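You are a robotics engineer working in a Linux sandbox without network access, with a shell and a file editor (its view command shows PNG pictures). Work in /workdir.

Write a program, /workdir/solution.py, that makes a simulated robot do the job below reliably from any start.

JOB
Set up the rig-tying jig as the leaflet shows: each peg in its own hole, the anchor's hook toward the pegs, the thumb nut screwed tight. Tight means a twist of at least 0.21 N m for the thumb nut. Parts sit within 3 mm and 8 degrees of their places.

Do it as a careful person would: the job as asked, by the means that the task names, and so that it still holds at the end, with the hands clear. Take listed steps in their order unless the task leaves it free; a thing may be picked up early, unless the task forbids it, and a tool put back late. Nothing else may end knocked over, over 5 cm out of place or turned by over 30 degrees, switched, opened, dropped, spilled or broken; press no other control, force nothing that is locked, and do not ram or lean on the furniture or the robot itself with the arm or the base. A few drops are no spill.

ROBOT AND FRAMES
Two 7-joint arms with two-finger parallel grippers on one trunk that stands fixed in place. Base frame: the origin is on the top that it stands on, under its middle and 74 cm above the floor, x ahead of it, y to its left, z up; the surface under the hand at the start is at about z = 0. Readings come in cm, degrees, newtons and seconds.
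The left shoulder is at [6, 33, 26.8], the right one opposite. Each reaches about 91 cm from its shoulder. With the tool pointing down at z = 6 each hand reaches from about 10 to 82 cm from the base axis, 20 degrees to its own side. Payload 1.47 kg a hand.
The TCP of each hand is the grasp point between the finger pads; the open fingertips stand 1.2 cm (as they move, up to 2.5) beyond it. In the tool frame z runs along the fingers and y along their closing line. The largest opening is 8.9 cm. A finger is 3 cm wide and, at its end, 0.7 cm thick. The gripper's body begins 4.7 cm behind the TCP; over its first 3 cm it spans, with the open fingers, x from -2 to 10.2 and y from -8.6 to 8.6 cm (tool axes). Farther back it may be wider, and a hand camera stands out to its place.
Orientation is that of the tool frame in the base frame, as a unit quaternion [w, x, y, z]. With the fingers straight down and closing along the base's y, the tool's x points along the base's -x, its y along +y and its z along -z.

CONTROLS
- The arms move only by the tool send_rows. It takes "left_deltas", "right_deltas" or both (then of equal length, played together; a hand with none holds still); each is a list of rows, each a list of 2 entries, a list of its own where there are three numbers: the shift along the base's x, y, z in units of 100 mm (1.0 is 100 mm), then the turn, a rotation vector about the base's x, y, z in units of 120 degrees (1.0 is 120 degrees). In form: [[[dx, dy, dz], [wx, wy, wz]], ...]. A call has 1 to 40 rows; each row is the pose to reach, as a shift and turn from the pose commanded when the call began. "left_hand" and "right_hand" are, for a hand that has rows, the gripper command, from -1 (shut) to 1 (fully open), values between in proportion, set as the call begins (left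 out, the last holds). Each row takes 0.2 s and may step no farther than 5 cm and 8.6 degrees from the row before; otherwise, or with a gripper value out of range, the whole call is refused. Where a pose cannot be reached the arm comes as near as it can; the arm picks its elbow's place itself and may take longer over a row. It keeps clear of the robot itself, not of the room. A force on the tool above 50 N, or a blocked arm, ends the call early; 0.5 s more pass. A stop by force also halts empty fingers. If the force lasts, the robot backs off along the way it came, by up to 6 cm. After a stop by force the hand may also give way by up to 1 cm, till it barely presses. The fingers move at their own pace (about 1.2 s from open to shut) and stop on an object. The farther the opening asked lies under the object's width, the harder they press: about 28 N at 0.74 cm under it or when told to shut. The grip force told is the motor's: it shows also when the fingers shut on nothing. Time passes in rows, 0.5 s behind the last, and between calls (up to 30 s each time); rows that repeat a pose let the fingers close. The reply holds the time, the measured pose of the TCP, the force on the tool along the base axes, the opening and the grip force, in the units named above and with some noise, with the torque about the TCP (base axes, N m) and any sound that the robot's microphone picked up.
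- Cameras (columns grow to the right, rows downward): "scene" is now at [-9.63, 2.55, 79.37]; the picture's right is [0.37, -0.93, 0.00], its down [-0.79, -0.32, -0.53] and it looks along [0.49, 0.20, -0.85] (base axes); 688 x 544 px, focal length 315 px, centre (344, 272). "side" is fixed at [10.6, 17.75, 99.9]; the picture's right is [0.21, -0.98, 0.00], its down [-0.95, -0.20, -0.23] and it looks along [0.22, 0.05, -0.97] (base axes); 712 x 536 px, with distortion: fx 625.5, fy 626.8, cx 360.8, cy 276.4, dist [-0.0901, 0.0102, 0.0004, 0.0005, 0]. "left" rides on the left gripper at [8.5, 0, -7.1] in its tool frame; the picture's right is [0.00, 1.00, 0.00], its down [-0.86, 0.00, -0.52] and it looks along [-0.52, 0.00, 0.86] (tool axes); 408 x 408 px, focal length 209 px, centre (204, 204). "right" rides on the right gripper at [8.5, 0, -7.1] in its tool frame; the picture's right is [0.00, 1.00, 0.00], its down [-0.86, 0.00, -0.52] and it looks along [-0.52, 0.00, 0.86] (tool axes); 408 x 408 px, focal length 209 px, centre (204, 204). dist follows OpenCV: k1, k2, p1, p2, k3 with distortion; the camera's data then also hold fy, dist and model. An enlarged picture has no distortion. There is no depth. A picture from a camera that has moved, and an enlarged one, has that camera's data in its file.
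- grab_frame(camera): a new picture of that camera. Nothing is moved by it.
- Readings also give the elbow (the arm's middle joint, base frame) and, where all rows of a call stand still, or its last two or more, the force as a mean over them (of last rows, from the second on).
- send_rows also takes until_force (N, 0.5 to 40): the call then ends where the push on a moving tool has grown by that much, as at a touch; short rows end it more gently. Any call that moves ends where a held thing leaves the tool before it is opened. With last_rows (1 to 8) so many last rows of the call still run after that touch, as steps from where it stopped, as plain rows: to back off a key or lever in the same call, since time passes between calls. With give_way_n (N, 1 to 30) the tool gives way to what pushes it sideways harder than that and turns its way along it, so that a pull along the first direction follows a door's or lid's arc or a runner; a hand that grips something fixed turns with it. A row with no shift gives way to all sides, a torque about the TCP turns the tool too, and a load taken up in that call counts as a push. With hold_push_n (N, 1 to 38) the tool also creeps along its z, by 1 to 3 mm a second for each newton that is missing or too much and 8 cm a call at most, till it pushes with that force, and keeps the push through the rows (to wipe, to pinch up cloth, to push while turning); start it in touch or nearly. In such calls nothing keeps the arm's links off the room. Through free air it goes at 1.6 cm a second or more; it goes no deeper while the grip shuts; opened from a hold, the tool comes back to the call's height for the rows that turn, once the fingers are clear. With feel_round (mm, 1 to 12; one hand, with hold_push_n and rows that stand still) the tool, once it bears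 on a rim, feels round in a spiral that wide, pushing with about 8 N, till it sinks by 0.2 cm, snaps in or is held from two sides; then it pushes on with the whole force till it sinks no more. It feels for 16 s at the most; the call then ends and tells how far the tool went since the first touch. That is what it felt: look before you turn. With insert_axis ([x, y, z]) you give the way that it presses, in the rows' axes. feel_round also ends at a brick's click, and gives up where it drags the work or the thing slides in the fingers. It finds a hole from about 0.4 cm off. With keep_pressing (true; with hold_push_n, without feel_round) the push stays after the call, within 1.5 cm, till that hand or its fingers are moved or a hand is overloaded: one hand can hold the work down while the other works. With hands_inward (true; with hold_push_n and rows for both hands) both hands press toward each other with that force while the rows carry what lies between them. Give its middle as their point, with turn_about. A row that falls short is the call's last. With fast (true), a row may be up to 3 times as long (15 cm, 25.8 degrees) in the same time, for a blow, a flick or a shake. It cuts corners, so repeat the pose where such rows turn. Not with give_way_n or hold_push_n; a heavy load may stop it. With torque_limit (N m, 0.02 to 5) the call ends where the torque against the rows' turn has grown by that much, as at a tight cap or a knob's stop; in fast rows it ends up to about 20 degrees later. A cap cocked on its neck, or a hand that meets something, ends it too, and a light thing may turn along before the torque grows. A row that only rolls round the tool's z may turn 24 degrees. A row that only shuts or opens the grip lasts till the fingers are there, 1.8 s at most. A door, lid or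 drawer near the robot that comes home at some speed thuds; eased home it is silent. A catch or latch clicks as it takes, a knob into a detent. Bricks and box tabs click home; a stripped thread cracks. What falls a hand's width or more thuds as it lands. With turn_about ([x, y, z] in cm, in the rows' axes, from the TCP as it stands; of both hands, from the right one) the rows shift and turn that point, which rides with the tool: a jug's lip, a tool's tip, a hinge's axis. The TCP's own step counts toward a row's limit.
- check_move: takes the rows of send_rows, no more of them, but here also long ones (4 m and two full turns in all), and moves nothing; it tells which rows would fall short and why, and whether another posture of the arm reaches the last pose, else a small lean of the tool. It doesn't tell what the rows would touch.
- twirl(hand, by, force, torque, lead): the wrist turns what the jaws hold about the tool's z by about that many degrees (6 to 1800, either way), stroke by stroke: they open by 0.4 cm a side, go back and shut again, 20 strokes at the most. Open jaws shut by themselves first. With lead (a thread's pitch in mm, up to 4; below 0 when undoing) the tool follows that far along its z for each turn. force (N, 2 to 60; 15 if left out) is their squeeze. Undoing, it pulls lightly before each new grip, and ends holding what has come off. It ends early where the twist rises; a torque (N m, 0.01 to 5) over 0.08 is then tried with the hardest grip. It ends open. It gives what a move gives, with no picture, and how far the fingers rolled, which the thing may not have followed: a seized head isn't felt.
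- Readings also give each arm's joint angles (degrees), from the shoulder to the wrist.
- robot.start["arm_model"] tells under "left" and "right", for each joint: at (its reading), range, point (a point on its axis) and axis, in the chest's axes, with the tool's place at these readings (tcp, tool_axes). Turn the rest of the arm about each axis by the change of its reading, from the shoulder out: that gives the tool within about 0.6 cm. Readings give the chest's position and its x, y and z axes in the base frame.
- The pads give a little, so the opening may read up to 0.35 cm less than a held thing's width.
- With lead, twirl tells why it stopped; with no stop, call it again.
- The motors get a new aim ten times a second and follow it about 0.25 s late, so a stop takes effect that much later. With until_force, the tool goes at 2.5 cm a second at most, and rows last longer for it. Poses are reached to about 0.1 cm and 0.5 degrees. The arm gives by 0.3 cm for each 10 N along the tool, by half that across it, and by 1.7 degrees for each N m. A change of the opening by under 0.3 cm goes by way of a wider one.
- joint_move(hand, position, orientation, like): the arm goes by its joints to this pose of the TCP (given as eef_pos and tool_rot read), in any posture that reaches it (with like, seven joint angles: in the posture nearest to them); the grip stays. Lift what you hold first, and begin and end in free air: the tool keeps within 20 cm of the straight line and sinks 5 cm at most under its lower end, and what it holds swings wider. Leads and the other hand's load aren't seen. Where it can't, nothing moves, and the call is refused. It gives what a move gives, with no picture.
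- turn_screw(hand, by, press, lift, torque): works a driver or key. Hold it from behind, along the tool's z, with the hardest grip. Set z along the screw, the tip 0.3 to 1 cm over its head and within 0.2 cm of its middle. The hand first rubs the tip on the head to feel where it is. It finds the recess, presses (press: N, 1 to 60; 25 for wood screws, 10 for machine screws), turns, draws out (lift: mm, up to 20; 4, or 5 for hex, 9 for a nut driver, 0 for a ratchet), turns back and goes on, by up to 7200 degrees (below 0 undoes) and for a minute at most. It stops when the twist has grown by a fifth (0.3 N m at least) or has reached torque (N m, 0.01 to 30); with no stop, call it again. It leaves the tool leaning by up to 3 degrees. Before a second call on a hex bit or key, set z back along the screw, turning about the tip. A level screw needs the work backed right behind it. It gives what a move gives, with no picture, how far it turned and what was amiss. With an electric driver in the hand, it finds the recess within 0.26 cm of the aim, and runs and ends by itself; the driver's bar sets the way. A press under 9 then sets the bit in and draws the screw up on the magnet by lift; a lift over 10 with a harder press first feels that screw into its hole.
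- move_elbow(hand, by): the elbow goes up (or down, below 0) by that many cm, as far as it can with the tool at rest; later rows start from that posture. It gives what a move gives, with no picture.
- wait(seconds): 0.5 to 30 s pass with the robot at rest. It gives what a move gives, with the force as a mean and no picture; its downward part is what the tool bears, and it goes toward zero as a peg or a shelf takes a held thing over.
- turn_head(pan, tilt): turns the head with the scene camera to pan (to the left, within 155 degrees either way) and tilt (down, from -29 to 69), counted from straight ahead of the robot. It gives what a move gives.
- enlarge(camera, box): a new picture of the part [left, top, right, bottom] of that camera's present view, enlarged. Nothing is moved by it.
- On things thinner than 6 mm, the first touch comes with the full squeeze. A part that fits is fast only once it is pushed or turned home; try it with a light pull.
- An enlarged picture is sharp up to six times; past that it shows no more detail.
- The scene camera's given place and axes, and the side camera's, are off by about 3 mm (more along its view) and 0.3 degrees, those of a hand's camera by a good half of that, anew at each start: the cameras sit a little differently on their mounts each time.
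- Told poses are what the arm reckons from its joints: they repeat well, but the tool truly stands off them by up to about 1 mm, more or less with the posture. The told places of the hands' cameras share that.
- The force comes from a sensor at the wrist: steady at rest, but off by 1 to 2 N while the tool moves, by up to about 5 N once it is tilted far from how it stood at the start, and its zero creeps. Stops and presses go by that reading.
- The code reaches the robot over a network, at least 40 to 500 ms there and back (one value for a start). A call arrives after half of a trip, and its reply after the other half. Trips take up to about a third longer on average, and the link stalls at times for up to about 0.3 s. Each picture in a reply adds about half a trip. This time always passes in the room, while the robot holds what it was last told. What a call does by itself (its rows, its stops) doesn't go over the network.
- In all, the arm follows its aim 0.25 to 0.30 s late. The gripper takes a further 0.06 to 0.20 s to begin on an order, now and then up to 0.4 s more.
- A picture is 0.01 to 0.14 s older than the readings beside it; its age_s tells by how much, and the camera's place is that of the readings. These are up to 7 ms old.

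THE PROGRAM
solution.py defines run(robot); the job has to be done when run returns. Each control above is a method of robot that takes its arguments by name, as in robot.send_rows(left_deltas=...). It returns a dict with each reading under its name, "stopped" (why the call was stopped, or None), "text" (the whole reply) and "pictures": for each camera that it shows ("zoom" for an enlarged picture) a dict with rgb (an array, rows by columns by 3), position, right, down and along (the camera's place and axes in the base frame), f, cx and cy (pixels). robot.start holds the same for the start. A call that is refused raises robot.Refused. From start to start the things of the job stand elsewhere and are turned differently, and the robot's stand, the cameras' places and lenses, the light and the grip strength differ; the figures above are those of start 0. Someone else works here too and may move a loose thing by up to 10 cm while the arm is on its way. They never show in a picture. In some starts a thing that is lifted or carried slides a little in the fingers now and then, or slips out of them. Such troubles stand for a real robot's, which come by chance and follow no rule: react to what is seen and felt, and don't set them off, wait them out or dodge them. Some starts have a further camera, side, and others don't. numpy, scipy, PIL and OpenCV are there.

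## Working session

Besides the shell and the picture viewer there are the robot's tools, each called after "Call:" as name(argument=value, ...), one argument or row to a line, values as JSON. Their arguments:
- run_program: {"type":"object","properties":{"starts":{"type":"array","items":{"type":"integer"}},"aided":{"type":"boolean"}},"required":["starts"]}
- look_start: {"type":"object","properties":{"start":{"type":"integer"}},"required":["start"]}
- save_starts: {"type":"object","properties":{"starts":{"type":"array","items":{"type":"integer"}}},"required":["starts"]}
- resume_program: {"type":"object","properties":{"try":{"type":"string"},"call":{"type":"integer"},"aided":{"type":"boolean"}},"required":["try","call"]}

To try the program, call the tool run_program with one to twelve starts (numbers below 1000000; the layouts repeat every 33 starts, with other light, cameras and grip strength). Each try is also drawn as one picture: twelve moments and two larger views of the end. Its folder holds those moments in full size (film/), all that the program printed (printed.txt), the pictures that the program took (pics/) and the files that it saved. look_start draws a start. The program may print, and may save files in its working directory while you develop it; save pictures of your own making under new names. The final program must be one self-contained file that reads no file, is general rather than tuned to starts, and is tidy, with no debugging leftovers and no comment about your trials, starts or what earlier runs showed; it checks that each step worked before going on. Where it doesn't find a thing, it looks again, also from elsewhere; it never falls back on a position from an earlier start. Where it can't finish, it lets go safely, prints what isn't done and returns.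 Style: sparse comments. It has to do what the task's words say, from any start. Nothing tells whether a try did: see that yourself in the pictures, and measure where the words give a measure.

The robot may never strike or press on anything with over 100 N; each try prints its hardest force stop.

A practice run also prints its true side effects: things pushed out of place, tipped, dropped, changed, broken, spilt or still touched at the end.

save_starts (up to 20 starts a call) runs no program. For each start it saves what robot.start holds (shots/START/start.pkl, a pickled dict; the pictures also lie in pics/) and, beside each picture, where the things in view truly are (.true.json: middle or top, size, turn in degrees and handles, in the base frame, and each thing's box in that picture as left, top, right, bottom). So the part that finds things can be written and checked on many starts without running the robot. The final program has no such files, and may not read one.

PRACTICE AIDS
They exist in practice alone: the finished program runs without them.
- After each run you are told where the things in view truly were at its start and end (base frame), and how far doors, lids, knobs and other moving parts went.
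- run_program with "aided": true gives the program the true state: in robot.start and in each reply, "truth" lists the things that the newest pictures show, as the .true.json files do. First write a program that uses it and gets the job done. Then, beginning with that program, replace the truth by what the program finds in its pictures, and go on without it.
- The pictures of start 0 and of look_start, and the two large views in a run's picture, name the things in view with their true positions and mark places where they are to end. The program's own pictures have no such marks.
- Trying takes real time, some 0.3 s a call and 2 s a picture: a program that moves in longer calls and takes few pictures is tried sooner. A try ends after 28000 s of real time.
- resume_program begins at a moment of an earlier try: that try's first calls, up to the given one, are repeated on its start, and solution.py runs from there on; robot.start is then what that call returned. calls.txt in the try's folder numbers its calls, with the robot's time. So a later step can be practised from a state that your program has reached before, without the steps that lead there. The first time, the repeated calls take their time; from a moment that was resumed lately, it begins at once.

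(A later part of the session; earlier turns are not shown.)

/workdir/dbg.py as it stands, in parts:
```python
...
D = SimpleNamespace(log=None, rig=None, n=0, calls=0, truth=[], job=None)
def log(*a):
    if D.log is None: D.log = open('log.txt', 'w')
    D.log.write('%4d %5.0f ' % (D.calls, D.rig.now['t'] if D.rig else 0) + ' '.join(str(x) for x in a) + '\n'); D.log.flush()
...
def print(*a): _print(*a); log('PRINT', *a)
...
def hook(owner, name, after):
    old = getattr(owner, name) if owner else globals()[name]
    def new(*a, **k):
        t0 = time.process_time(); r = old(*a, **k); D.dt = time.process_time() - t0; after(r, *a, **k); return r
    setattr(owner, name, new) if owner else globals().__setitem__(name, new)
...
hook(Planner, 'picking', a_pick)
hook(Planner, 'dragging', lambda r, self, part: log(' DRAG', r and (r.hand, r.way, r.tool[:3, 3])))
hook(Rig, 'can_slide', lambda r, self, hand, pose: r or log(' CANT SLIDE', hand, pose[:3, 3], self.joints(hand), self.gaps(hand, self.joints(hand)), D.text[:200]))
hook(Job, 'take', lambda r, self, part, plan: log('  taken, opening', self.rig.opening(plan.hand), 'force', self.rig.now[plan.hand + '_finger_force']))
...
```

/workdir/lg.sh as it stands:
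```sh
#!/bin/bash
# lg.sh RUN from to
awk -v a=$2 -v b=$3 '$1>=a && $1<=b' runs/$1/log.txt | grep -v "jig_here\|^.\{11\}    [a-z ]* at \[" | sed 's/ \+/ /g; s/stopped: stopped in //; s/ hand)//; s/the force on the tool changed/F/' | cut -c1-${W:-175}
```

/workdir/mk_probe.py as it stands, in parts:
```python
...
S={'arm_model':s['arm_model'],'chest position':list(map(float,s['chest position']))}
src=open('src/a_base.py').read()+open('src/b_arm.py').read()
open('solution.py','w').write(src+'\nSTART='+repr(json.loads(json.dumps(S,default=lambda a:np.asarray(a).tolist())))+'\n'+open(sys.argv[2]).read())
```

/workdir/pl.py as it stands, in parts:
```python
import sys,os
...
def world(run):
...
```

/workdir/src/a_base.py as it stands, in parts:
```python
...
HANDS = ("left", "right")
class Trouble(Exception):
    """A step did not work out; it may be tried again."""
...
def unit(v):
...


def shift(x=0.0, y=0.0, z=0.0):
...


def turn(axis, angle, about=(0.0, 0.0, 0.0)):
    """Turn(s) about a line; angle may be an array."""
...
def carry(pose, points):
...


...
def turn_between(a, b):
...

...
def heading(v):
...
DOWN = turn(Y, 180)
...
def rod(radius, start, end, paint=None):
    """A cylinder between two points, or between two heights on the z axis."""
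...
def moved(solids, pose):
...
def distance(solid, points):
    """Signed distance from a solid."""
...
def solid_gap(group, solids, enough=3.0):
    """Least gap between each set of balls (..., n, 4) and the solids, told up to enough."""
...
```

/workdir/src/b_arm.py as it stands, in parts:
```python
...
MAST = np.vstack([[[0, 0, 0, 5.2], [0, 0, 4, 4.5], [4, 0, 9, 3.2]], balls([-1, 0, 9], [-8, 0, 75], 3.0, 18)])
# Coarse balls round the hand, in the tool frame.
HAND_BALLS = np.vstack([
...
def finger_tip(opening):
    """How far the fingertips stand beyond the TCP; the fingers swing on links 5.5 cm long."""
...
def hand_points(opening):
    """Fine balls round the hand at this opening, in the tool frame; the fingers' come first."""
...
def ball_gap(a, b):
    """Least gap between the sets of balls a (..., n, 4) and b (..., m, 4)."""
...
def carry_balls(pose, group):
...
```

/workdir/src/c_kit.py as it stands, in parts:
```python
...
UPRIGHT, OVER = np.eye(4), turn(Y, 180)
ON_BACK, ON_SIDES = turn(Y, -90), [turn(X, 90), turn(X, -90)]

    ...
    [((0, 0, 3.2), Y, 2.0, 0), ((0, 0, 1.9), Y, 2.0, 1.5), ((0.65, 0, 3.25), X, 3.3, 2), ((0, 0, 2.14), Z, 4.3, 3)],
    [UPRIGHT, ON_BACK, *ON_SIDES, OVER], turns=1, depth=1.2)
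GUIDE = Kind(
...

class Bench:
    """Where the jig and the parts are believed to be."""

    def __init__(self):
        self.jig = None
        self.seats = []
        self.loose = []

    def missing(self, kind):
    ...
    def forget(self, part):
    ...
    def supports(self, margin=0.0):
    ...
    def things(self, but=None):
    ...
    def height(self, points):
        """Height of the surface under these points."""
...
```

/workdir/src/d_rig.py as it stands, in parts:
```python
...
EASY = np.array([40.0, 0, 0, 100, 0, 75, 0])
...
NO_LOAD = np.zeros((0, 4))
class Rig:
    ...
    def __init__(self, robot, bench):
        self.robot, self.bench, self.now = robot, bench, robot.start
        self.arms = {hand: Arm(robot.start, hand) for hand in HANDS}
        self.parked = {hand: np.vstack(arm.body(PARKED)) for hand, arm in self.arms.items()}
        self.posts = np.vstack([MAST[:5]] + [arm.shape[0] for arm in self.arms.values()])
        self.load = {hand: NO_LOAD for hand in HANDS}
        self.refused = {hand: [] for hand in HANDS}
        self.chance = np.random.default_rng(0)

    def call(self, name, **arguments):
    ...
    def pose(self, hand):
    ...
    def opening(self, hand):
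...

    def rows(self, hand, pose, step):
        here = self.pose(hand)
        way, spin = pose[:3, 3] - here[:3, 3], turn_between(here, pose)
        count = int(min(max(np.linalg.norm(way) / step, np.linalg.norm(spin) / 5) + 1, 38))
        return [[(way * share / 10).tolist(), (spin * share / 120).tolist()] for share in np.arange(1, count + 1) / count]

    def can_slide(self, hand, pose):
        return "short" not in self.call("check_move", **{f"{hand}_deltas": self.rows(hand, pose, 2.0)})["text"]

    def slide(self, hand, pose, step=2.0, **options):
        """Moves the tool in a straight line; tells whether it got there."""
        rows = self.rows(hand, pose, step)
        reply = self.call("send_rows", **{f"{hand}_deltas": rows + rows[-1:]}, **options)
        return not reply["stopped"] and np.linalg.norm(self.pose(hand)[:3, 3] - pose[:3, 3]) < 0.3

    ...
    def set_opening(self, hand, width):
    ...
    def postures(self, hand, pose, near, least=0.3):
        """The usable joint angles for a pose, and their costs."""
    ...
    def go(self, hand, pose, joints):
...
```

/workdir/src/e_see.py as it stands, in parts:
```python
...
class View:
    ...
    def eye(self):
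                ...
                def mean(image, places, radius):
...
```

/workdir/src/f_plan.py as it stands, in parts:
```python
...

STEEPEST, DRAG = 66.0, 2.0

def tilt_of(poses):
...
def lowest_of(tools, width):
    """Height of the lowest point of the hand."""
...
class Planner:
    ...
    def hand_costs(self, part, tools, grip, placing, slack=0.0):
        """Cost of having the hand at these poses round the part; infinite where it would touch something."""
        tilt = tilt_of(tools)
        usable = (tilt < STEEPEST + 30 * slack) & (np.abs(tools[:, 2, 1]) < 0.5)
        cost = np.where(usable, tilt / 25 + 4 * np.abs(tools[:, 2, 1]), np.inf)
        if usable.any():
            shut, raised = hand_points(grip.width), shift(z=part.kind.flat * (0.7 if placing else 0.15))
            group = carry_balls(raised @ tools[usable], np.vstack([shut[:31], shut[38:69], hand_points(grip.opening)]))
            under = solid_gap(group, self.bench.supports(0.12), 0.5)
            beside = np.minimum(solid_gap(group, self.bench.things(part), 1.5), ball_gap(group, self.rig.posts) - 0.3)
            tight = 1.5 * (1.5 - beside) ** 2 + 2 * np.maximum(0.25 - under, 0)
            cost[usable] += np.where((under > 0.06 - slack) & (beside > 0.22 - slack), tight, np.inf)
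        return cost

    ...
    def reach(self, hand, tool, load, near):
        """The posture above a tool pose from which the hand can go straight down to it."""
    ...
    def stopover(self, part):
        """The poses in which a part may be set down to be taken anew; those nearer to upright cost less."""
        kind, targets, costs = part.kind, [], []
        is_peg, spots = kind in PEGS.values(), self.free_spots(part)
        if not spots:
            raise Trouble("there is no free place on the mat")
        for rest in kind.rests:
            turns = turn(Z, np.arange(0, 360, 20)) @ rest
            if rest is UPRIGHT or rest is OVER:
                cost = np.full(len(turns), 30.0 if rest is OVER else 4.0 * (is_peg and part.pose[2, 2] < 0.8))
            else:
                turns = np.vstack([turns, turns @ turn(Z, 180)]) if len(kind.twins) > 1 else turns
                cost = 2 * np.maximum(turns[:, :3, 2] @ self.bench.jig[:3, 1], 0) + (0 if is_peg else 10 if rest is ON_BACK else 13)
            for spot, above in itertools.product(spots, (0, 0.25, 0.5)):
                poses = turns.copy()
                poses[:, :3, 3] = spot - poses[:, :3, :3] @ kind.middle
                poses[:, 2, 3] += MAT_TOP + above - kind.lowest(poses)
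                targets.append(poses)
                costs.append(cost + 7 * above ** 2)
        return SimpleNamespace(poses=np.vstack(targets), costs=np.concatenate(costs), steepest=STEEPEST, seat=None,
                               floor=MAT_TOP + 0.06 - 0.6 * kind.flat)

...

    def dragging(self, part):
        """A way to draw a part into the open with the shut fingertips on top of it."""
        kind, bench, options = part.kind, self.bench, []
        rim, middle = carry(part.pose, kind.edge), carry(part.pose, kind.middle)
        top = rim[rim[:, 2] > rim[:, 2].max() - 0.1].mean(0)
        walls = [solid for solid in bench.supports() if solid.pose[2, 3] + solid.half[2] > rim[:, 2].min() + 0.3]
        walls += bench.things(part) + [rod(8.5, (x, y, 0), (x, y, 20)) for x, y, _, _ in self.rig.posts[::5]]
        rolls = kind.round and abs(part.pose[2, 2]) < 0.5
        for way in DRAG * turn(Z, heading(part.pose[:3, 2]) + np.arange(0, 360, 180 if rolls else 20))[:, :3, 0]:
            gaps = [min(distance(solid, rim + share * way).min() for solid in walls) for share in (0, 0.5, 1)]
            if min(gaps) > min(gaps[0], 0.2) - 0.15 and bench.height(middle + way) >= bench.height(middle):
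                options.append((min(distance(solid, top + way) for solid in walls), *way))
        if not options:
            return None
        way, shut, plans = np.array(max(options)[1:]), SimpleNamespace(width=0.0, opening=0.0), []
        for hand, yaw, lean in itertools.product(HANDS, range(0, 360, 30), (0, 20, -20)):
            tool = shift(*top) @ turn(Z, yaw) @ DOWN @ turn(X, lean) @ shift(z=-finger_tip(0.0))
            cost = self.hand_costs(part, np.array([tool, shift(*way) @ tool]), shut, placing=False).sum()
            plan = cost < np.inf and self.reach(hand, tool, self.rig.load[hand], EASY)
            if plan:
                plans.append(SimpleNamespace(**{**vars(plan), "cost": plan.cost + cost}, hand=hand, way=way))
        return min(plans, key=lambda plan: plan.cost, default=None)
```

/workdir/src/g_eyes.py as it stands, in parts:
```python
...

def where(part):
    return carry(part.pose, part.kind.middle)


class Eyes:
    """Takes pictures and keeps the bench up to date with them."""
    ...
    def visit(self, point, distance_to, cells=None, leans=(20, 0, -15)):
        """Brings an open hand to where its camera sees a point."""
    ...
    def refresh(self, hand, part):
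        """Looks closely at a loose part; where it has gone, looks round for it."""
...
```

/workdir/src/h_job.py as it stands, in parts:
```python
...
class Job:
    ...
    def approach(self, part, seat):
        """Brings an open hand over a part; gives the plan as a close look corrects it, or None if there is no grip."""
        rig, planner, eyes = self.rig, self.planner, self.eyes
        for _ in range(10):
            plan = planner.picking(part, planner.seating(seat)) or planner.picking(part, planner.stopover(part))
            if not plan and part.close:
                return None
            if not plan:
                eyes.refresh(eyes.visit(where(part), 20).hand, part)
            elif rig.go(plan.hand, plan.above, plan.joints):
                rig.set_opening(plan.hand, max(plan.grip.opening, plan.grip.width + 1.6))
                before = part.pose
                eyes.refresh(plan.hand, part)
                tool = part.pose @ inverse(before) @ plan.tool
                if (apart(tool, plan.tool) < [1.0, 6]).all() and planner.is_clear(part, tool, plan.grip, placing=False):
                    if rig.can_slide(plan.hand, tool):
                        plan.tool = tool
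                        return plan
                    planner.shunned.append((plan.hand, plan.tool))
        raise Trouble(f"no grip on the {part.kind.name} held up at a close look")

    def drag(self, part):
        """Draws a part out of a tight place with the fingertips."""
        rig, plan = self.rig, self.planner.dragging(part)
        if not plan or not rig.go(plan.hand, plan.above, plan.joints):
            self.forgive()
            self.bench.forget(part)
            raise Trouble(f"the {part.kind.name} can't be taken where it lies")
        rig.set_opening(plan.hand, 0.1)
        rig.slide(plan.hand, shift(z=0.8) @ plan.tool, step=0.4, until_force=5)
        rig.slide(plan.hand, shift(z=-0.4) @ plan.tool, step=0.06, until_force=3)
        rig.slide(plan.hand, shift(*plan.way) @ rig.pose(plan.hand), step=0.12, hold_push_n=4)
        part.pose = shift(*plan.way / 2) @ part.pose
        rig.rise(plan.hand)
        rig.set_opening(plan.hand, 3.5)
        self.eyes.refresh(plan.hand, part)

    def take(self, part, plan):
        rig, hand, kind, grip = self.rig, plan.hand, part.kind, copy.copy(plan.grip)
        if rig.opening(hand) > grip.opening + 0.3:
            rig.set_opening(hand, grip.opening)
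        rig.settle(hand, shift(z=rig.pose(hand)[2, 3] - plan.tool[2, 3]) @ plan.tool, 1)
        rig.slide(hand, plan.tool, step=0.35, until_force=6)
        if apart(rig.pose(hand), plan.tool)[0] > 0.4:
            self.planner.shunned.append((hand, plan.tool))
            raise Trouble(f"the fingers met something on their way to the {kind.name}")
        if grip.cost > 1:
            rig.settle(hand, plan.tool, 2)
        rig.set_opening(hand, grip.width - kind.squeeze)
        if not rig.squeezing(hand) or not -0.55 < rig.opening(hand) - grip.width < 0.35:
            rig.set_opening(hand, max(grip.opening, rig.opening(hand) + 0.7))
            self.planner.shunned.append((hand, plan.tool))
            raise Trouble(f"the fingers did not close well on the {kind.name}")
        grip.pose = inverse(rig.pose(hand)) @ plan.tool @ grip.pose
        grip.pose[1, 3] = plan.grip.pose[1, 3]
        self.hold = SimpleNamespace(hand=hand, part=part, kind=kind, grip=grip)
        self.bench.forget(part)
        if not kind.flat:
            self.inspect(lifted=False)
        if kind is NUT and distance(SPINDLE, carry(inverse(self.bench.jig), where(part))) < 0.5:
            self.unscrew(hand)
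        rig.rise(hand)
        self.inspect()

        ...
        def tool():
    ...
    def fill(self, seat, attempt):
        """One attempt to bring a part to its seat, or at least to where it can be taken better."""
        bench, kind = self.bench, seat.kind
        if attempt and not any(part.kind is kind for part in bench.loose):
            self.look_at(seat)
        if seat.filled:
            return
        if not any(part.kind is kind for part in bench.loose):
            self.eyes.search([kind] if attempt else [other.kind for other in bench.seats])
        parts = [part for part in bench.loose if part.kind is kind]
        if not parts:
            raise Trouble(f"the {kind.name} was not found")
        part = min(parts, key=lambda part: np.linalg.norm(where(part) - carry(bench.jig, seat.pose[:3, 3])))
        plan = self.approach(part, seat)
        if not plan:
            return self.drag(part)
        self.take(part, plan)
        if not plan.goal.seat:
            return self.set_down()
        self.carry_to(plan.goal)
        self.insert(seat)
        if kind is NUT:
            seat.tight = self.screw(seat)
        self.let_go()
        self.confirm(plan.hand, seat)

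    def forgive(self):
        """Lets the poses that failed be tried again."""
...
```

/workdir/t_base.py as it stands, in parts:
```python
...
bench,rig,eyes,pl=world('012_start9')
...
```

```bash
cd /workdir && cat > t_base3.py <<'EOF'
__name__='x'
exec(open('/workdir/t_base.py').read())
from scipy.optimize import least_squares
T=[o for o in S if 'body' in o['why']]
tools=np.array([o['tool'] for o in T]); B=np.array([o['b'] for o in T]); W=np.array([o['w'] for o in T]); own=np.array([o['own'] for o in T])
rel=tools.copy(); rel[:,:3,3]-=B; side=np.sign(B[:,1])
def hand(p,w):
    tip=finger_tip(w); o=w/2
    L=[[0,0,-16.5,p[0]],[p[1],0,p[2],p[3]],[p[20],0,p[21],p[4]],[0,-p[22],p[23],p[5]],[0,p[22],p[23],p[5]],[0,-p[6],p[7],p[8]],[0,p[6],p[7],p[8]]]
    A=np.broadcast_to(np.array(L),(len(w),len(L),4)); one=np.ones_like(w); F=[]
    for s in (1,-1):
        F+=[np.stack([p[24]*one*k,s*(o*p[25]+p[9]),tip*p[26]-p[10],p[11]*one],-1) for k in (1,-1)]
        F+=[np.stack([0*w,s*(o*p[18]+p[12]),tip*p[26]-p[13],p[14]*one],-1),np.stack([0*w,s*(o*p[19]+p[15]),p[16]*one,p[17]*one],-1)]
    return np.concatenate([A,np.stack(F,1)],1)
NB=int(sys.argv[1]); MIRROR=int(sys.argv[2])
def gaps(x):
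    H=hand(x[4*NB:],W); C=np.einsum('nij,nkj->nki',rel[:,:3,:3],H[...,:3])+rel[:,None,:3,3]
    if MIRROR: C[...,1]*=side[:,None]
    b=x[:4*NB].reshape(NB,4)
    return (np.linalg.norm(C[:,:,None]-b[:,:3],axis=-1)-b[:,3]).min(-1)-H[...,3]
rng=np.random.default_rng(0)
b0=np.array([[rng.normal(0,.5),rng.normal(0,.5),z,7.5] for z in np.linspace(2,15,NB)])
x0=np.concatenate([b0.ravel(),[4.1,8.9,-8.2,2.4,2.7,3.8,2.8,-7.8,3.6, .5,.8,.9, 1.2,4.0,1.6, 5,-5,1.7,1,.3,-4.5,-10,2,-12.5,.6,1,1]])
def res(x):
    g=gaps(x).min(1); return np.concatenate([np.where(own&(g>0),g*.2,g),(x-x0)*.05])
r=least_squares(res,x0,loss='soft_l1',f_scale=.15); x=r.x; G=gaps(x); g=G.min(1)
print(x[:4*NB].reshape(NB,4).round(1)); print(hand(x[4*NB:],np.array([0.1,5.5]))[:,:11].round(1).tolist()); print(np.percentile(g[~own],[1,5,25,50,75,95,99]).round(2),np.percentile(g[own],[1,5,25,50,75,95,99]).round(2))
for w in (.1,3,5.5): m=(abs(W-w)<.3)&~own; print(w,m.sum(),g[m].mean().round(2),g[m].std().round(2))
for s in (1,-1): m=(side==s)&~own; print('side',s,m.sum(),g[m].mean().round(2),g[m].std().round(2))
EOF
for a in "3 0" "3 1" "6 0" "6 1"; do echo == $a; timeout 250 python t_base3.py $a; done
```

```text
== 3 0
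[[ 2.3 -1.   5.4  6.1]
 [ 1.7  0.   6.2  7.3]
 [ 1.2  0.  14.3  6.4]]
[[[0.0, 0.0, -16.5, 4.1], [9.1, 0.0, -8.6, 1.6], [-1.9, 0.0, -9.2, 3.6], [0.0, -2.8, -12.8, 3.4], [0.0, 2.8, -12.8, 3.4], [0.0, -3.6, -6.0, 1.8], [0.0, 3.6, -6.0, 1.8], [0.9, -0.1, 1.8, 0.7], [-0.9, -0.1, 1.8, 0.7], [0.0, 0.5, -1.0, 1.6], [0.0, 3.9, -4.7, 1.3]], [[0.0, 0.0, -16.5, 4.1], [9.1, 0.0, -8.6, 1.6], [-1.9, 0.0, -9.2, 3.6], [0.0, -2.8, -12.8, 3.4], [0.0, 2.8, -12.8, 3.4], [0.0, -3.6, -6.0, 1.8], [0.0, 3.6, -6.0, 1.8], [0.9, 2.9, 1.4, 0.7], [-0.9, 2.9, 1.4, 0.7], [0.0, 3.2, -1.3, 1.6], [0.0, 5.8, -4.7, 1.3]]]
[-0.36 -0.28 -0.11  0.04  0.21  0.5   0.67] [-0.44 -0.26 -0.05  0.13  0.42  2.5   4.11]
0.1 156 0.1 0.24
3 148 0.07 0.67
5.5 247 0.07 0.27
side 1 290 0.03 0.23
side -1 261 0.13 0.54
== 3 1
[[ 1.9 -0.1  5.4  6.7]
 [ 1.6  0.   7.1  6.9]
 [ 0.7  0.5 14.5  6.7]]
[[[0.0, 0.0, -16.5, 4.1], [9.2, 0.0, -8.8, 2.0], [-2.5, 0.0, -9.6, 3.4], [0.0, -3.3, -12.7, 3.3], [0.0, 3.3, -12.7, 3.3], [0.0, -3.3, -4.9, 2.1], [0.0, 3.3, -4.9, 2.1], [1.1, 0.4, 2.0, 0.7], [-1.1, 0.4, 2.0, 0.7], [0.0, 0.9, -1.6, 1.9], [0.0, 4.6, -5.2, 1.0]], [[0.0, 0.0, -16.5, 4.1], [9.2, 0.0, -8.8, 2.0], [-2.5, 0.0, -9.6, 3.4], [0.0, -3.3, -12.7, 3.3], [0.0, 3.3, -12.7, 3.3], [0.0, -3.3, -4.9, 2.1], [0.0, 3.3, -4.9, 2.1], [1.1, 3.2, 1.6, 0.7], [-1.1, 3.2, 1.6, 0.7], [0.0, 3.4, -1.9, 1.9], [0.0, 6.6, -5.2, 1.0]]]
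[-0.41 -0.26 -0.09  0.03  0.18  0.46  0.62] [-0.41 -0.27 -0.04  0.09  0.31  2.34  3.86]
0.1 156 0.07 0.22
3 148 0.07 0.67
5.5 247 0.06 0.24
side 1 290 0.01 0.19
side -1 261 0.13 0.54
== 6 0
[[-0.8 -0.1  2.5  7. ]
 [ 1.7  0.   5.3  7.2]
 [ 0.  -0.1  7.8  6.9]
 [ 1.7  0.   7.3  7.2]
 [-0.3 -0.  13.1  6.9]
 [ 1.4 -0.  14.8  6.3]]
[[[0.0, 0.0, -16.5, 4.1], [9.1, 0.0, -8.7, 1.6], [-2.4, 0.0, -9.7, 3.1], [0.0, -2.5, -12.8, 3.5], [0.0, 2.5, -12.8, 3.5], [0.0, -2.5, -6.7, 2.5], [0.0, 2.5, -6.7, 2.5], [1.2, 0.5, 2.1, 0.1], [-1.2, 0.5, 2.1, 0.1], [0.0, 0.5, -0.4, 1.4], [0.0, 4.3, -5.1, 1.0]], [[0.0, 0.0, -16.5, 4.1], [9.1, 0.0, -8.7, 1.6], [-2.4, 0.0, -9.7, 3.1], [0.0, -2.5, -12.8, 3.5], [0.0, 2.5, -12.8, 3.5], [0.0, -2.5, -6.7, 2.5], [0.0, 2.5, -6.7, 2.5], [1.2, 3.3, 1.8, 0.1], [-1.2, 3.3, 1.8, 0.1], [0.0, 3.2, -0.8, 1.4], [0.0, 6.1, -5.1, 1.0]]]
[-0.47 -0.29 -0.08  0.03  0.18  0.48  0.66] [-0.42 -0.25 -0.05  0.09  0.33  2.2   3.85]
0.1 156 0.09 0.23
3 148 0.05 0.67
5.5 247 0.06 0.25
side 1 290 0.02 0.21
side -1 261 0.12 0.54
== 6 1
[[-0.5  0.2  2.2  7.1]
 [ 1.7 -0.   6.   7.2]
 [-0.4  0.3  8.1  7.4]
 [ 1.   0.4 13.   6.7]
 [-0.9 -0.  12.6  6.9]
 [ 0.3  0.1 16.5  6.9]]
[[[0.0, 0.0, -16.5, 4.1], [9.2, 0.0, -8.4, 1.6], [-2.3, 0.0, -9.3, 3.2], [0.0, -2.5, -14.4, 3.6], [0.0, 2.5, -14.4, 3.6], [0.0, -3.3, -4.6, 1.7], [0.0, 3.3, -4.6, 1.7], [0.8, -0.1, 1.7, 0.8], [-0.8, -0.1, 1.7, 0.8], [0.0, 1.4, -3.5, 2.0], [0.0, 4.3, -4.7, 0.9]], [[0.0, 0.0, -16.5, 4.1], [9.2, 0.0, -8.4, 1.6], [-2.3, 0.0, -9.3, 3.2], [0.0, -2.5, -14.4, 3.6], [0.0, 2.5, -14.4, 3.6], [0.0, -3.3, -4.6, 1.7], [0.0, 3.3, -4.6, 1.7], [0.8, 3.0, 1.3, 0.8], [-0.8, 3.0, 1.3, 0.8], [0.0, 3.5, -3.8, 2.0], [0.0, 6.5, -4.7, 0.9]]]
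[-0.37 -0.25 -0.1   0.04  0.18  0.48  0.66] [-0.4  -0.25 -0.05  0.1   0.29  2.02  3.92]
0.1 156 0.08 0.23
3 148 0.08 0.67
5.5 247 0.05 0.22
side 1 290 0.01 0.18
side -1 261 0.14 0.54
```

```bash
cd /workdir && cat > t_base4.py <<'EOF'
__name__='x'
exec(open('/workdir/t_base.py').read())
from scipy.optimize import least_squares
def pts(o):
    H=carry_balls(o['tool'],hand_points(round(o['w'],1))); H=H-np.append(o['b'],0); H[:,1]*=np.sign(o['b'][1]); return H
for why,b0 in (('body',[[1.7,0,5.5,7.2],[1.5,0,10,6.7],[1,0,14.5,6.5]]),('other',[[0,0,19,6],[0,0,24,6],[0,0,28,6]])):
    T=[o for o in S if why in o['why'] and not o['own']]; H=np.array([pts(o) for o in T]); b0=np.array(b0,float)
    f=lambda x: ball_gap(H,x.reshape(-1,4))
    r=least_squares(lambda x:np.concatenate([f(x),.1*(x-b0.ravel())]),b0.ravel(),loss='soft_l1',f_scale=.15)
    print(why,len(T),r.x.reshape(-1,4).round(1).tolist(),np.percentile(f(r.x),[1,5,25,50,75,95,99]).round(2))
    i=[np.argmin((np.linalg.norm(h[:,None,:3]-r.x.reshape(-1,4)[:,:3],axis=-1)-h[:,3:]-r.x.reshape(-1,4)[:,3]).min(1)) for h in H]
    g=f(r.x); by=collections.defaultdict(list)
    for a,b in zip(i,g): by['finger' if a%38<25 and a<76 else 'f%d'%(a%38) if a<76 else str(hand_points(3.0)[a].round(1).tolist())].append(b)
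    for k,v in sorted(by.items()):
        if len(v)>3: print('  ',k,len(v),np.median(v).round(2),np.std(v).round(2))
print((rig.parked['left']-[6,33,0,0])[:16].round(1).tolist())
EOF
python t_base4.py
```

```text
body 551 [[1.5, 0.2, 5.9, 7.4], [-0.7, -0.3, 9.4, 6.5], [0.5, 0.7, 13.7, 7.1]] [-0.75 -0.4  -0.17 -0.    0.16  0.45  0.8 ]
   [-1.5, -4.2, -5.9, 1.2] 13 -0.28 0.3
   [-1.5, 4.2, -5.9, 1.2] 9 -0.6 0.36
   [-5.2, -1.4, -8.7, 0.5] 17 -0.05 0.15
   [-5.2, 1.4, -11.4, 0.5] 9 -0.11 0.18
   [-5.2, 1.4, -8.7, 0.5] 12 -0.01 0.15
   [0.0, -2.8, -7.8, 3.6] 5 -0.62 0.34
   [0.0, 2.8, -7.8, 3.6] 7 -0.32 0.46
   [1.5, -4.2, -5.9, 1.2] 5 0.04 0.34
   [1.5, 4.2, -5.9, 1.2] 12 0.06 0.23
   [10.2, -0.9, -8.6, 0.5] 22 0.07 0.16
   [10.2, 0.9, -8.6, 0.5] 27 0.11 0.15
   [9.4, -0.9, -7.2, 0.5] 16 0.11 0.29
   [9.4, 0.9, -7.2, 0.5] 21 0.26 0.38
   f25 20 0.08 0.24
   f29 27 0.1 0.21
   f37 93 -0.1 0.31
   finger 228 -0.0 0.56
other 110 [[-0.2, 0.2, 15.9, 7.8], [1.8, -0.2, 26.2, 6.0], [0.0, 0.0, 28.0, 6.0]] [-0.83 -0.66 -0.26  0.01  0.25  0.96  1.33]
   [-5.2, -1.4, -11.4, 0.5] 14 -0.12 0.46
   [-5.2, 1.4, -11.4, 0.5] 12 -0.09 0.59
   [-5.2, 1.4, -8.7, 0.5] 4 -0.57 0.2
   [0.0, 2.0, -12.5, 3.8] 8 0.02 0.71
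   [10.2, -0.9, -8.6, 0.5] 4 0.02 0.15
   [10.2, 0.9, -8.6, 0.5] 17 0.09 0.31
   [9.4, -0.9, -7.2, 0.5] 5 0.02 0.24
   [9.4, 0.9, -7.2, 0.5] 6 -0.09 0.17
   f37 21 0.05 0.43
[[0.0, -0.0, -0.0, 6.4], [0.0, -0.0, 3.8, 5.7], [0.0, -0.0, 7.8, 5.2], [0.0, -0.0, 11.3, 4.8], [0.0, -0.0, 14.8, 4.5], [0.9, 0.3, 18.8, 4.8], [1.6, 0.6, 22.8, 4.8], [2.3, 0.8, 26.8, 4.8], [-2.3, -0.9, 26.8, 4.8], [-4.7, -1.7, 26.8, 4.9], [-8.0, -2.9, 26.8, 4.9], [-8.3, -1.9, 30.7, 4.7], [-8.7, -1.0, 34.5, 4.7], [-9.0, 0.0, 38.4, 4.7], [-5.8, 1.3, 38.9, 4.8], [-1.1, 3.0, 38.9, 4.8]]
```

```bash
cd /workdir && cat sm.py kl.py | cut -c1-220; W=200 ./lg.sh 014_start10 40 135 | grep -v "TROUBLE in joint\| from " | head -50
```

```text
import sys,glob,cv2,ds
run=glob.glob(f'/workdir/runs/{sys.argv[1]}*')[0]; ims=[];L=[]
for a in sys.argv[2:]:
    lo,_,hi=a.partition('-')
    for n in range(int(lo),int(hi or lo)+1):
        for f in glob.glob(f'{run}/s{n:03d}_*.jpg'): ims.append(cv2.imread(f)[...,::-1]); L.append(f.split('/')[-1][1:-4])
ds.mont(ims,min(6,len(ims)),240,'v/a.png',L)
import pickle
exec(open('/workdir/vt.py').read())
KINDS={k.name:k for k in NAMES.values()}
def kload(f):
    d=pickle.load(open(f,'rb')); rgb=cv2.imdecode(d['png'],1)
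    d['view']=View(rgb,d['pose'],d['focal'],d['centre'],np.unpackbits(d['valid'])[:rgb.shape[0]*rgb.shape[1]].reshape(rgb.shape[:2])); d['n']=int(f.split('/')[-1][1:4])
    if 'kind' in d: d['kind']=KINDS[d['kind']]
    return d
def truth_of(d,kind,pose):
    c=[t for t in d['truth'] if NAMES.get(t['name']) is kind and 'size' in t]
    return min(c,key=lambda t:np.linalg.norm(centre(kind,pose)-t['centre'])) if c else None
 42 80 FILL anchor 0
 48 80 spot 12.2s #1 eye [-9.16 0. 79.04] missing []
 48 80 plan 1s anchor right cost 1.9 tilt 0 -> 0 w 2.0/3.6 aside 0.00 gc 0.0 gap 8.8 tcp [48.31 2.67 5.74] z1
 52 103 refresh anchor at [49.01 2.64 3.34] tilt 0 yaw -7 ERR [-0.09 0.04 -0.06] (tilt 0 yaw -6.0) sc 10.8 e 0.81 p 0.62 #2
 57 113 closed anchor moved [-0. -0.01 0. ] [ 0.1 -0.4 0.4] at [49.01 2.64 3.35] tilt 1 yaw -7 ERR [-0.09 0.04 -0.05] (tilt 0 yaw -7.0) sc 8.0 e 0.67 p 0.69 #3
 59 115 in_hand anchor moved [-0.01 0.04 -0.22] [-0. 0. 0.] at [49.01 2.65 12.22] tilt 1 yaw -7 ERR [0.01 0.05 2.12] (tilt 18 yaw -7.0) sc 1.9 e 0.40 p 0.43 #4
 59 115 PRINT Trying again: the anchor does not sit in the fingers as it should.
 61 118 in_hand anchor moved [0.04 0.01 0.79] [ 0. 0.1 -0. ] at [46.15 2.93 11.12] tilt 0 yaw -0 ERR [ 0.05 -0.07 1.12] (tilt 18 yaw 0.0) sc 2.6 e 0.44 p 0.42 #5
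 63 122 TROUBLE in send_rows a part slipped out of the fingers
 65 124 FILL anchor 1
 68 128 check anchor home False lift 0.60 at [30.73 18.82 4.7 ] tilt 0 yaw -0 ERR [-16.67 15.82 2.4 ] (tilt 57 yaw 0.0) sc -1.9 e 0.23 p 0.32 #6
 77 135 spot 11.7s #7 eye [-9.16 0. 79.04] missing []
 77 135 plan 1s anchor right cost 8.9 tilt 26 -> 45 w 3.3/4.9 aside -0.35 gc 2.8 gap 8.9 tcp [48.39 3.62 4.61] z1
 81 158 refresh anchor at [46.74 3.65 2.27] tilt 85 yaw 88 ERR [-0.66 0.65 -0.03] (tilt 57 yaw 0.0) sc 9.5 e 0.62 p 0.53 #8
 81 158 plan 1s anchor None
 81 158 plan 4s anchor stopover right cost 17.4 tilt 6 -> 0 w 3.3/4.9 aside 0.00 gc 2.7 gap 8.8 tcp [47.69 3.71 4.05] z0
 85 167 refresh anchor at [46.7 3.03 3.28] tilt 66 yaw 180 ERR [-0.7 0.03 0.98] (tilt 57 yaw 0.0) sc 13.0 e 0.76 p 0.56 #9
 85 167 plan 1s anchor right cost 4.5 tilt 21 -> 45 w 2.0/3.6 aside 0.00 gc 0.0 gap 8.9 tcp [48.42 3.01 4.36] z1
 89 173 refresh anchor at [46.71 3.07 3.12] tilt 73 yaw -168 ERR [-0.69 0.07 0.82] (tilt 57 yaw 0.0) sc 8.7 e 0.61 p 0.59 #10
 89 173 plan 2s anchor right cost 7.9 tilt 28 -> 45 w 2.0/3.6 aside -0.70 gc 1.7 gap 8.9 tcp [48.26 3.01 4.92] z1
 92 177 refresh anchor at [46.6 3.07 3.4 ] tilt 61 yaw 179 ERR [-0.8 0.07 1.1 ] (tilt 57 yaw 0.0) sc 10.6 e 0.67 p 0.65 #11
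 92 177 plan 1s anchor right cost 4.0 tilt 16 -> 45 w 2.0/3.6 aside 0.35 gc 0.1 gap 8.9 tcp [48.54 3.06 4.54] z1
 95 181 refresh anchor at [46.81 2.33 2.4 ] tilt 80 yaw -92 ERR [-0.59 -0.67 0.1 ] (tilt 57 yaw 0.0) sc 10.8 e 0.66 p 0.53 #12
 95 181 plan 1s anchor None
 95 181 plan 2s anchor stopover right cost 9.8 tilt 20 -> 60 w 3.3/4.9 aside 0.70 gc 4.4 gap 8.8 tcp [49.28 2.35 4.36] z1
 98 188 refresh anchor at [46.76 3.63 2.28] tilt 84 yaw 88 ERR [-0.64 0.63 -0.02] (tilt 57 yaw 0.0) sc 9.8 e 0.63 p 0.54 #13
 98 188 plan 1s anchor None
 98 188 plan 2s anchor stopover right cost 12.9 tilt 24 -> 60 w 3.3/4.9 aside 0.35 gc 4.2 gap 8.8 tcp [49.04 3.66 4.22] z1
 102 195 refresh anchor at [46.66 3.05 3.37] tilt 62 yaw 178 ERR [-0.74 0.05 1.07] (tilt 57 yaw 0.0) sc 10.2 e 0.65 p 0.64 #14
 102 195 plan 1s anchor right cost 4.1 tilt 17 -> 45 w 2.0/3.6 aside 0.35 gc 0.1 gap 8.9 tcp [48.63 3.04 4.47] z1
 106 200 refresh anchor at [46.77 2.33 2.41] tilt 81 yaw -92 ERR [-0.63 -0.67 0.11] (tilt 57 yaw 0.0) sc 10.9 e 0.66 p 0.53 #15
 106 200 plan 1s anchor None
 106 200 plan 3s anchor stopover right cost 10.3 tilt 21 -> 60 w 3.3/4.9 aside 0.70 gc 4.4 gap 8.8 tcp [49.27 2.37 4.34] z1
 109 208 refresh anchor at [46.77 3.62 2.28] tilt 84 yaw 88 ERR [-0.63 0.62 -0.02] (tilt 57 yaw 0.0) sc 9.5 e 0.61 p 0.54 #16
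 109 208 plan 1s anchor None
 109 208 plan 2s anchor stopover right cost 13.5 tilt 24 -> 60 w 3.3/4.9 aside 0.35 gc 4.2 gap 8.8 tcp [49.06 3.67 4.19] z1
 113 215 refresh anchor at [46.91 3.67 2.86] tilt 59 yaw 89 ERR [-0.49 0.67 0.56] (tilt 57 yaw 0.0) sc 9.9 e 0.63 p 0.55 #17
 113 215 PRINT Trying again: no grip on the anchor held up at a close look.
 113 215 FILL anchor 2
 113 215 plan 1s anchor right cost 5.5 tilt 15 -> 45 w 3.3/4.9 aside 0.00 gc 2.0 gap 8.9 tcp [48.19 3.69 4.67] z1
 117 220 refresh anchor at [46.7 3.03 2.98] tilt 78 yaw 179 ERR [-0.7 0.03 0.68] (tilt 57 yaw 0.0) sc 10.2 e 0.63 p 0.61 #18
 117 220 plan 1s anchor None
 117 220 plan 3s anchor stopover right cost 7.1 tilt 18 -> 60 w 2.0/3.6 aside 1.00 gc 2.5 gap 8.9 tcp [49.5 3.02 4.34] z1
 121 229 refresh anchor at [46.99 3.73 2.74] tilt 66 yaw 91 ERR [-0.41 0.73 0.44] (tilt 57 yaw 0.0) sc 9.7 e 0.64 p 0.53 #19
 121 229 plan 1s anchor right cost 5.8 tilt 21 -> 45 w 3.3/4.9 aside 0.00 gc 2.0 gap 8.9 tcp [48.45 3.69 4.4 ] z1
 124 233 refresh anchor at [46.77 3.64 2.29] tilt 83 yaw 89 ERR [-0.63 0.64 -0.01] (tilt 57 yaw 0.0) sc 8.0 e 0.59 p 0.53 #20
 124 233 plan 1s anchor None
 124 233 plan 2s anchor stopover right cost 12.4 tilt 23 -> 60 w 3.3/4.9 aside 0.35 gc 4.2 gap 8.8 tcp [49.03 3.7 4.25] z1
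 128 240 refresh anchor at [46.69 3.05 3.36] tilt 63 yaw 177 ERR [-0.71 0.05 1.06] (tilt 57 yaw 0.0) sc 10.4 e 0.66 p 0.65 #21
 128 240 plan 1s anchor right cost 4.2 tilt 18 -> 45 w 2.0/3.6 aside 0.35 gc 0.1 gap 8.9 tcp [48.67 3.04 4.42] z1
```

```bash
cd /workdir && python sm.py 014_start10 2-13
```

```text
(no output)
```

View /workdir/v/a.png

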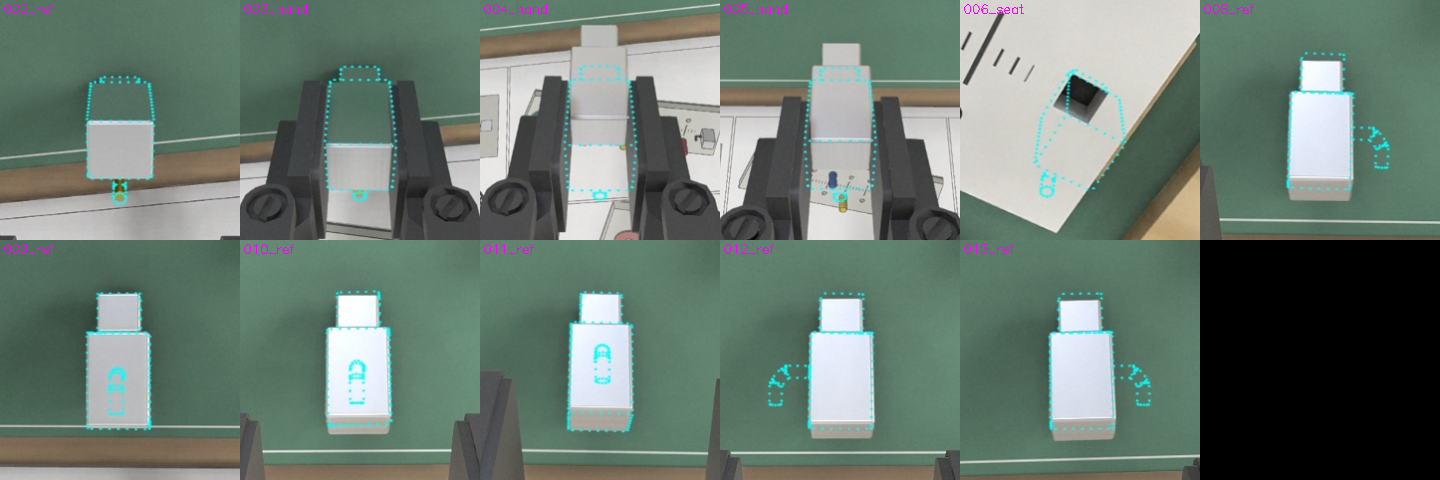

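```bash
cd /workdir && rm -rf src_v2 && cp -r src src_v2 && python - <<'EOF'
def sub(f,a,b,n=1):
    s=open('src/'+f).read(); assert s.count(a)>=1,(f,a); open('src/'+f,'w').write(s.replace(a,b) if n==0 else s.replace(a,b,n))
def between(f,a,b,new):
    s=open('src/'+f).read(); i=s.index(a); j=s.index(b,i) if b else len(s); open('src/'+f,'w').write(s[:i]+new+s[j:])
# posts
sub('d_rig.py',"self.posts = np.vstack([MAST[:5]] + [arm.shape[0] for arm in self.arms.values()])",
 "self.posts = [rod(5.8, -5, 14)] + [moved([POST], shift(*arm.shoulder[:2]))[0] for arm in self.arms.values()]")
sub('b_arm.py',"# Coarse balls round the hand","# The space round an arm's foot from which the robot keeps a hand.\nPOST = rod(7.7, (1.2, 0, -5), (1.2, 0, 40))\n# Coarse balls round the hand")
sub('f_plan.py',"np.minimum(solid_gap(group, self.bench.things(part), 1.5), ball_gap(group, self.rig.posts) - 0.3)","solid_gap(group, self.bench.things(part) + self.rig.posts, 1.5)")
# anchor rest
sub('c_kit.py',"[UPRIGHT, ON_BACK, *ON_SIDES, OVER], turns=1","[UPRIGHT, ON_BACK, *ON_SIDES, OVER, ON_HOOK], turns=1")
sub('c_kit.py',"ON_BACK, ON_SIDES = turn(Y, -90), [turn(X, 90), turn(X, -90)]","ON_BACK, ON_HOOK, ON_SIDES = turn(Y, -90), turn(Y, 58), [turn(X, 90), turn(X, -90)]")
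sub('f_plan.py',"        for rest in kind.rests:\n            turns = turn(Z, np.arange(0, 360, 20)) @ rest","        for rest in [rest for rest in kind.rests if rest is not ON_HOOK]:\n            turns = turn(Z, np.arange(0, 360, 20)) @ rest")
# push
sub('f_plan.py',"STEEPEST, DRAG = 66.0, 2.0","STEEPEST = 66.0\nSHUT = SimpleNamespace(width=0.0, opening=0.0)")
between('f_plan.py','    def dragging(',None,'''    def ways_out(self, part):
        """Shifts that would bring a part more into the open, the best first."""
        bench, ways = self.bench, []
        rim, middle = carry(part.pose, part.kind.edge), where(part)
        walls = [solid for solid in bench.supports() if solid.pose[2, 3] + solid.half[2] > rim[:, 2].min() + 0.3]
        walls += bench.things(part)
        for angle, length in itertools.product(range(0, 360, 15), (2.5, 5, 8, 11)):
            way = length * (bench.jig @ turn(Z, angle))[:3, 0]
            path = rim + np.linspace(0, way, 7)[:, None]
            gaps = np.min([distance(solid, path).min(1) for solid in walls], 0)
            room = np.min([distance(solid, path).min(1) / 2 - 1 for solid in self.rig.posts] + [np.minimum(gaps, 3)], 0)
            level = (bench.height(middle + np.linspace(0, 1.3 * way, 7)) == bench.height(middle)).all()
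            if level and gaps.min() > min(gaps[0], 0.2) - 0.3 and room[-1] > room[0] + 0.5:
                ways.append((0.12 * length - room[-1], *way))
        return [np.array(way[1:]) for way in sorted(ways)]

    def pushing(self, part):
        """A way to push a part into the open with the shut fingertips."""
        rim, rig = carry(part.pose, part.kind.edge), self.rig
        leans = [np.eye(4)] + [turn(axis, tilt) for axis in turn(Z, np.arange(0, 360, 45))[:, :3, 0] for tilt in (22, 45)]
        for way, above in itertools.product(self.ways_out(part), (0.08,) if part.kind.flat else (0.25, 0.65)):
            ahead, aside = unit(way), np.cross(Z, unit(way))
            tools = np.array([turn(Z, heading(way)) @ lean @ turn(Z, yaw) @ DOWN for lean in leans for yaw in range(0, 360, 90)])
            tools[:, 2, 3] = rim[:, 2].min() + above - lowest_of(tools, 0.0)
            group = carry_balls(tools, hand_points(0.0))
            front = np.where(group[..., 2] - group[..., 3] < rim[:, 2].max() + 0.2, group[..., :3] @ ahead + group[..., 3], -99)
            tools[:, :3, 3] += np.outer((rim @ ahead).min() - 0.4 - front.max(1), ahead)
            tools[:, :3, 3] += np.outer((where(part) - carry(tools, finger_tip(0.0) * Z)) @ aside, aside)
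            cost = np.abs(tools[:, :3, 0] @ ahead)
            for share in np.linspace(0, 1, 5):
                free = cost < np.inf
                cost[free] += self.hand_costs(part, shift(*share * way) @ tools[free], SHUT, placing=False) / 5
            plans = []
            for i, hand in itertools.product(np.argsort(cost)[:min(8, np.sum(cost < np.inf))], HANDS):
                plan = self.reach(hand, tools[i], NO_LOAD, EASY)
                if plan and len(rig.postures(hand, shift(*way) @ tools[i], plan.joints)[0]):
                    plans.append(SimpleNamespace(**{**vars(plan), "cost": plan.cost + cost[i]}, hand=hand, way=way))
            if plans:
                return min(plans, key=lambda plan: plan.cost)
        return None
''')
# where() moves to the kit
sub('g_eyes.py','''def where(part):
    return carry(part.pose, part.kind.middle)


''','')
sub('c_kit.py','class Bench:','''def where(part):
    return carry(part.pose, part.kind.middle)


class Bench:''')
between('d_rig.py','    def rows(','    def slide(','''    def rows(self, hand, pose, step):
        here = self.pose(hand)
        way, spin = pose[:3, 3] - here[:3, 3], turn_between(here, pose)
        count = int(min(max(np.linalg.norm(way) / step, np.linalg.norm(spin) / 5) + 1, 38))
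        return [[(way * share / 10).tolist(), (spin * share / 120).tolist()] for share in np.arange(1, count + 1) / count]

    def can_slide(self, hand, pose, *further):
        rows = self.rows(hand, pose, 2.0) + [self.rows(hand, later, 2.0)[-1] for later in further]
        return "short" not in self.call("check_move", **{f"{hand}_deltas": rows})["text"]

''')
between('h_job.py','    def drag(','    def take(','''    def push(self, part):
        """Pushes a part out of a tight place with the fingertips."""
        rig, plan = self.rig, self.planner.pushing(part)
        if not plan:
            self.forgive()
            self.bench.forget(part)
            raise Trouble(f"the {part.kind.name} can't be taken where it lies")
        hand, end = plan.hand, shift(*plan.way) @ plan.tool
        self.planner.shunned.append((hand, plan.tool))
        if not rig.go(hand, plan.above, plan.joints):
            raise Trouble(f"the hand did not get behind the {part.kind.name}")
        rig.set_opening(hand, 0.1)
        if not rig.can_slide(hand, plan.tool, end) or not rig.slide(hand, plan.tool, step=0.35, until_force=5):
            raise Trouble(f"the fingers did not get behind the {part.kind.name}")
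        rig.slide(hand, end, step=0.15, until_force=8)
        part.pose, part.close = shift(*(rig.pose(hand) - plan.tool)[:3, 3] * [0.9, 0.9, 0]) @ part.pose, False
        rig.slide(hand, shift(*-0.3 * unit(plan.way)) @ rig.pose(hand))
        self.eyes.refresh(self.eyes.visit(where(part), 20).hand, part)

''')
sub('h_job.py','return self.drag(part)','return self.push(part)')
sub('h_job.py','''                    if rig.can_slide(plan.hand, tool):
                        plan.tool = tool''','''                    if rig.opening(plan.hand) > plan.grip.opening + 0.3:
                        rig.set_opening(plan.hand, plan.grip.opening)
                    if rig.can_slide(plan.hand, tool):
                        plan.tool = tool''')
sub('h_job.py','''        if rig.opening(hand) > grip.opening + 0.3:
            rig.set_opening(hand, grip.opening)
        rig.settle''','''        rig.settle''')
s=open('dbg.py').read().replace("hook(Planner, 'dragging', lambda r, self, part: log(' DRAG', r and (r.hand, r.way, r.tool[:3, 3])))","hook(Planner, 'pushing', lambda r, self, part: log(' DRAG %.0fs' % D.dt, r and (r.hand, r.way, r.tool[:3, 3], tilt_of(r.tool))))").replace("lambda r, self, hand, pose: r or log(' CANT","lambda r, self, hand, pose, *f: r or log(' CANT")
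open('dbg.py','w').write(s)
EOF
cat vt.py | head -20; cat t_why.py | cut -c1-240
```

```text
import os; os.environ['OPENBLAS_NUM_THREADS']='1'
import time,glob
exec(''.join(open(f).read() for f in sorted(glob.glob('/workdir/src/*.py'))))
import ds
np.set_printoptions(precision=2,suppress=True,linewidth=170)
NAMES={'hook anchor':ANCHOR,'line guide':GUIDE,'felt pad':FELT,'brake disc':DISC,'leader spool':SPOOL,'thumb nut':NUT,'red peg':PEGS['red'],'blue peg':PEGS['blue'],'yellow peg':PEGS['yellow']}
def centre(kind,pose): return carry(pose,kind.middle+[0.65*(kind is ANCHOR),0,0])
def draw(view,shape,pose,cover=(),point=None,reach=None,px=240):
    if reach is None: reach=shape.radius+.8; point=carry(pose,shape.middle)
    v=view.around(point,reach,px/2/reach); im=(255*(v.rgb/255.)**.75).astype('u1')
    _,p,n,l=shape.outline(pose,v,cover)
    for q in p[l>0.02]: cv2.circle(im,(int(q[0]*8),int(q[1]*8)),5,(0,255,255),-1,cv2.LINE_AA,3)
    return im
def mosaic(d):
    T=[o['pic'] for o in d['shots'] if o['tag']=='tile']; base=View.of([o['pic'] for o in d['shots'] if o['tag']=='scene'][-1]); z=5
    big=View(np.zeros((544*z,688*z,3),'u1'),base.pose,base.focal*z,(base.centre+.5)*z-.5,np.zeros((544*z,688*z),'u1'))
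    for p in T:
        v=View.of(p); W=big.lens@big.pose[:3,:3].T@v.pose[:3,:3]@inverse(v.lens)
        m=cv2.warpPerspective(v.valid,W,tuple(big.size),flags=0); big.rgb[m>0]=cv2.warpPerspective(v.rgb,W,tuple(big.size),borderMode=1)[m>0]; big.valid|=m
    x,y,w,h=cv2.boundingRect(big.valid)
exec(open('/workdir/pl.py').read())
def chain(pl,bench,part,verbose=True):
    seat=[s for s in bench.seats if s.kind is part.kind][0]; out=[]; t0=time.time()
    for step in range(4):
        plan=pl.picking(part,pl.seating(seat)) or pl.picking(part,pl.stopover(part))
        if not plan:
            d=pl.dragging(part)
            if not d: out.append('NONE'); break
            out.append('drag %s t%.0f %s'%(d.hand,tilt_of(d.tool),d.way)); part.pose=shift(*d.way)@part.pose; continue
        g=pl.rig.robot_gap(plan.hand,pl.rig.arms[plan.hand].body(plan.joints),pl.rig.parked[other_hand(plan.hand)])
        out.append('%s c%.1f t%.0f>%.0f w%.1f/%.1f a%.1f d%.2f g%.1f %s'%(plan.hand[0],plan.cost,tilt_of(plan.tool),tilt_of(plan.place.tool),plan.grip.width,plan.grip.opening,plan.grip.aside,finger_tip(plan.grip.width)-min([carry(plan.grip.
        if plan.goal.seat: break
        part.pose=shift(z=1.2-part.kind.lowest(plan.place.target))@plan.place.target
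    return ' | '.join(out)+' %.0fs'%(time.time()-t0)
if __name__=='__main__':
  for run,x,y in (('012_start9',18.3,39.2),('012_start13',16.7,29.6),('012_start17',24.1,23),('012_start2',17.5,49.3),('012_start2',16.9,38.6),('012_start2',16.8,54.7),('012_start2',18,24.4),('012_start13',17.6,-11),('012_start11',45,20)):
    bench,rig,eyes,pl=world(run); part=nearest_part(bench,x,y)
    print(run,part.kind.name,where(part),chain(pl,bench,part))
```

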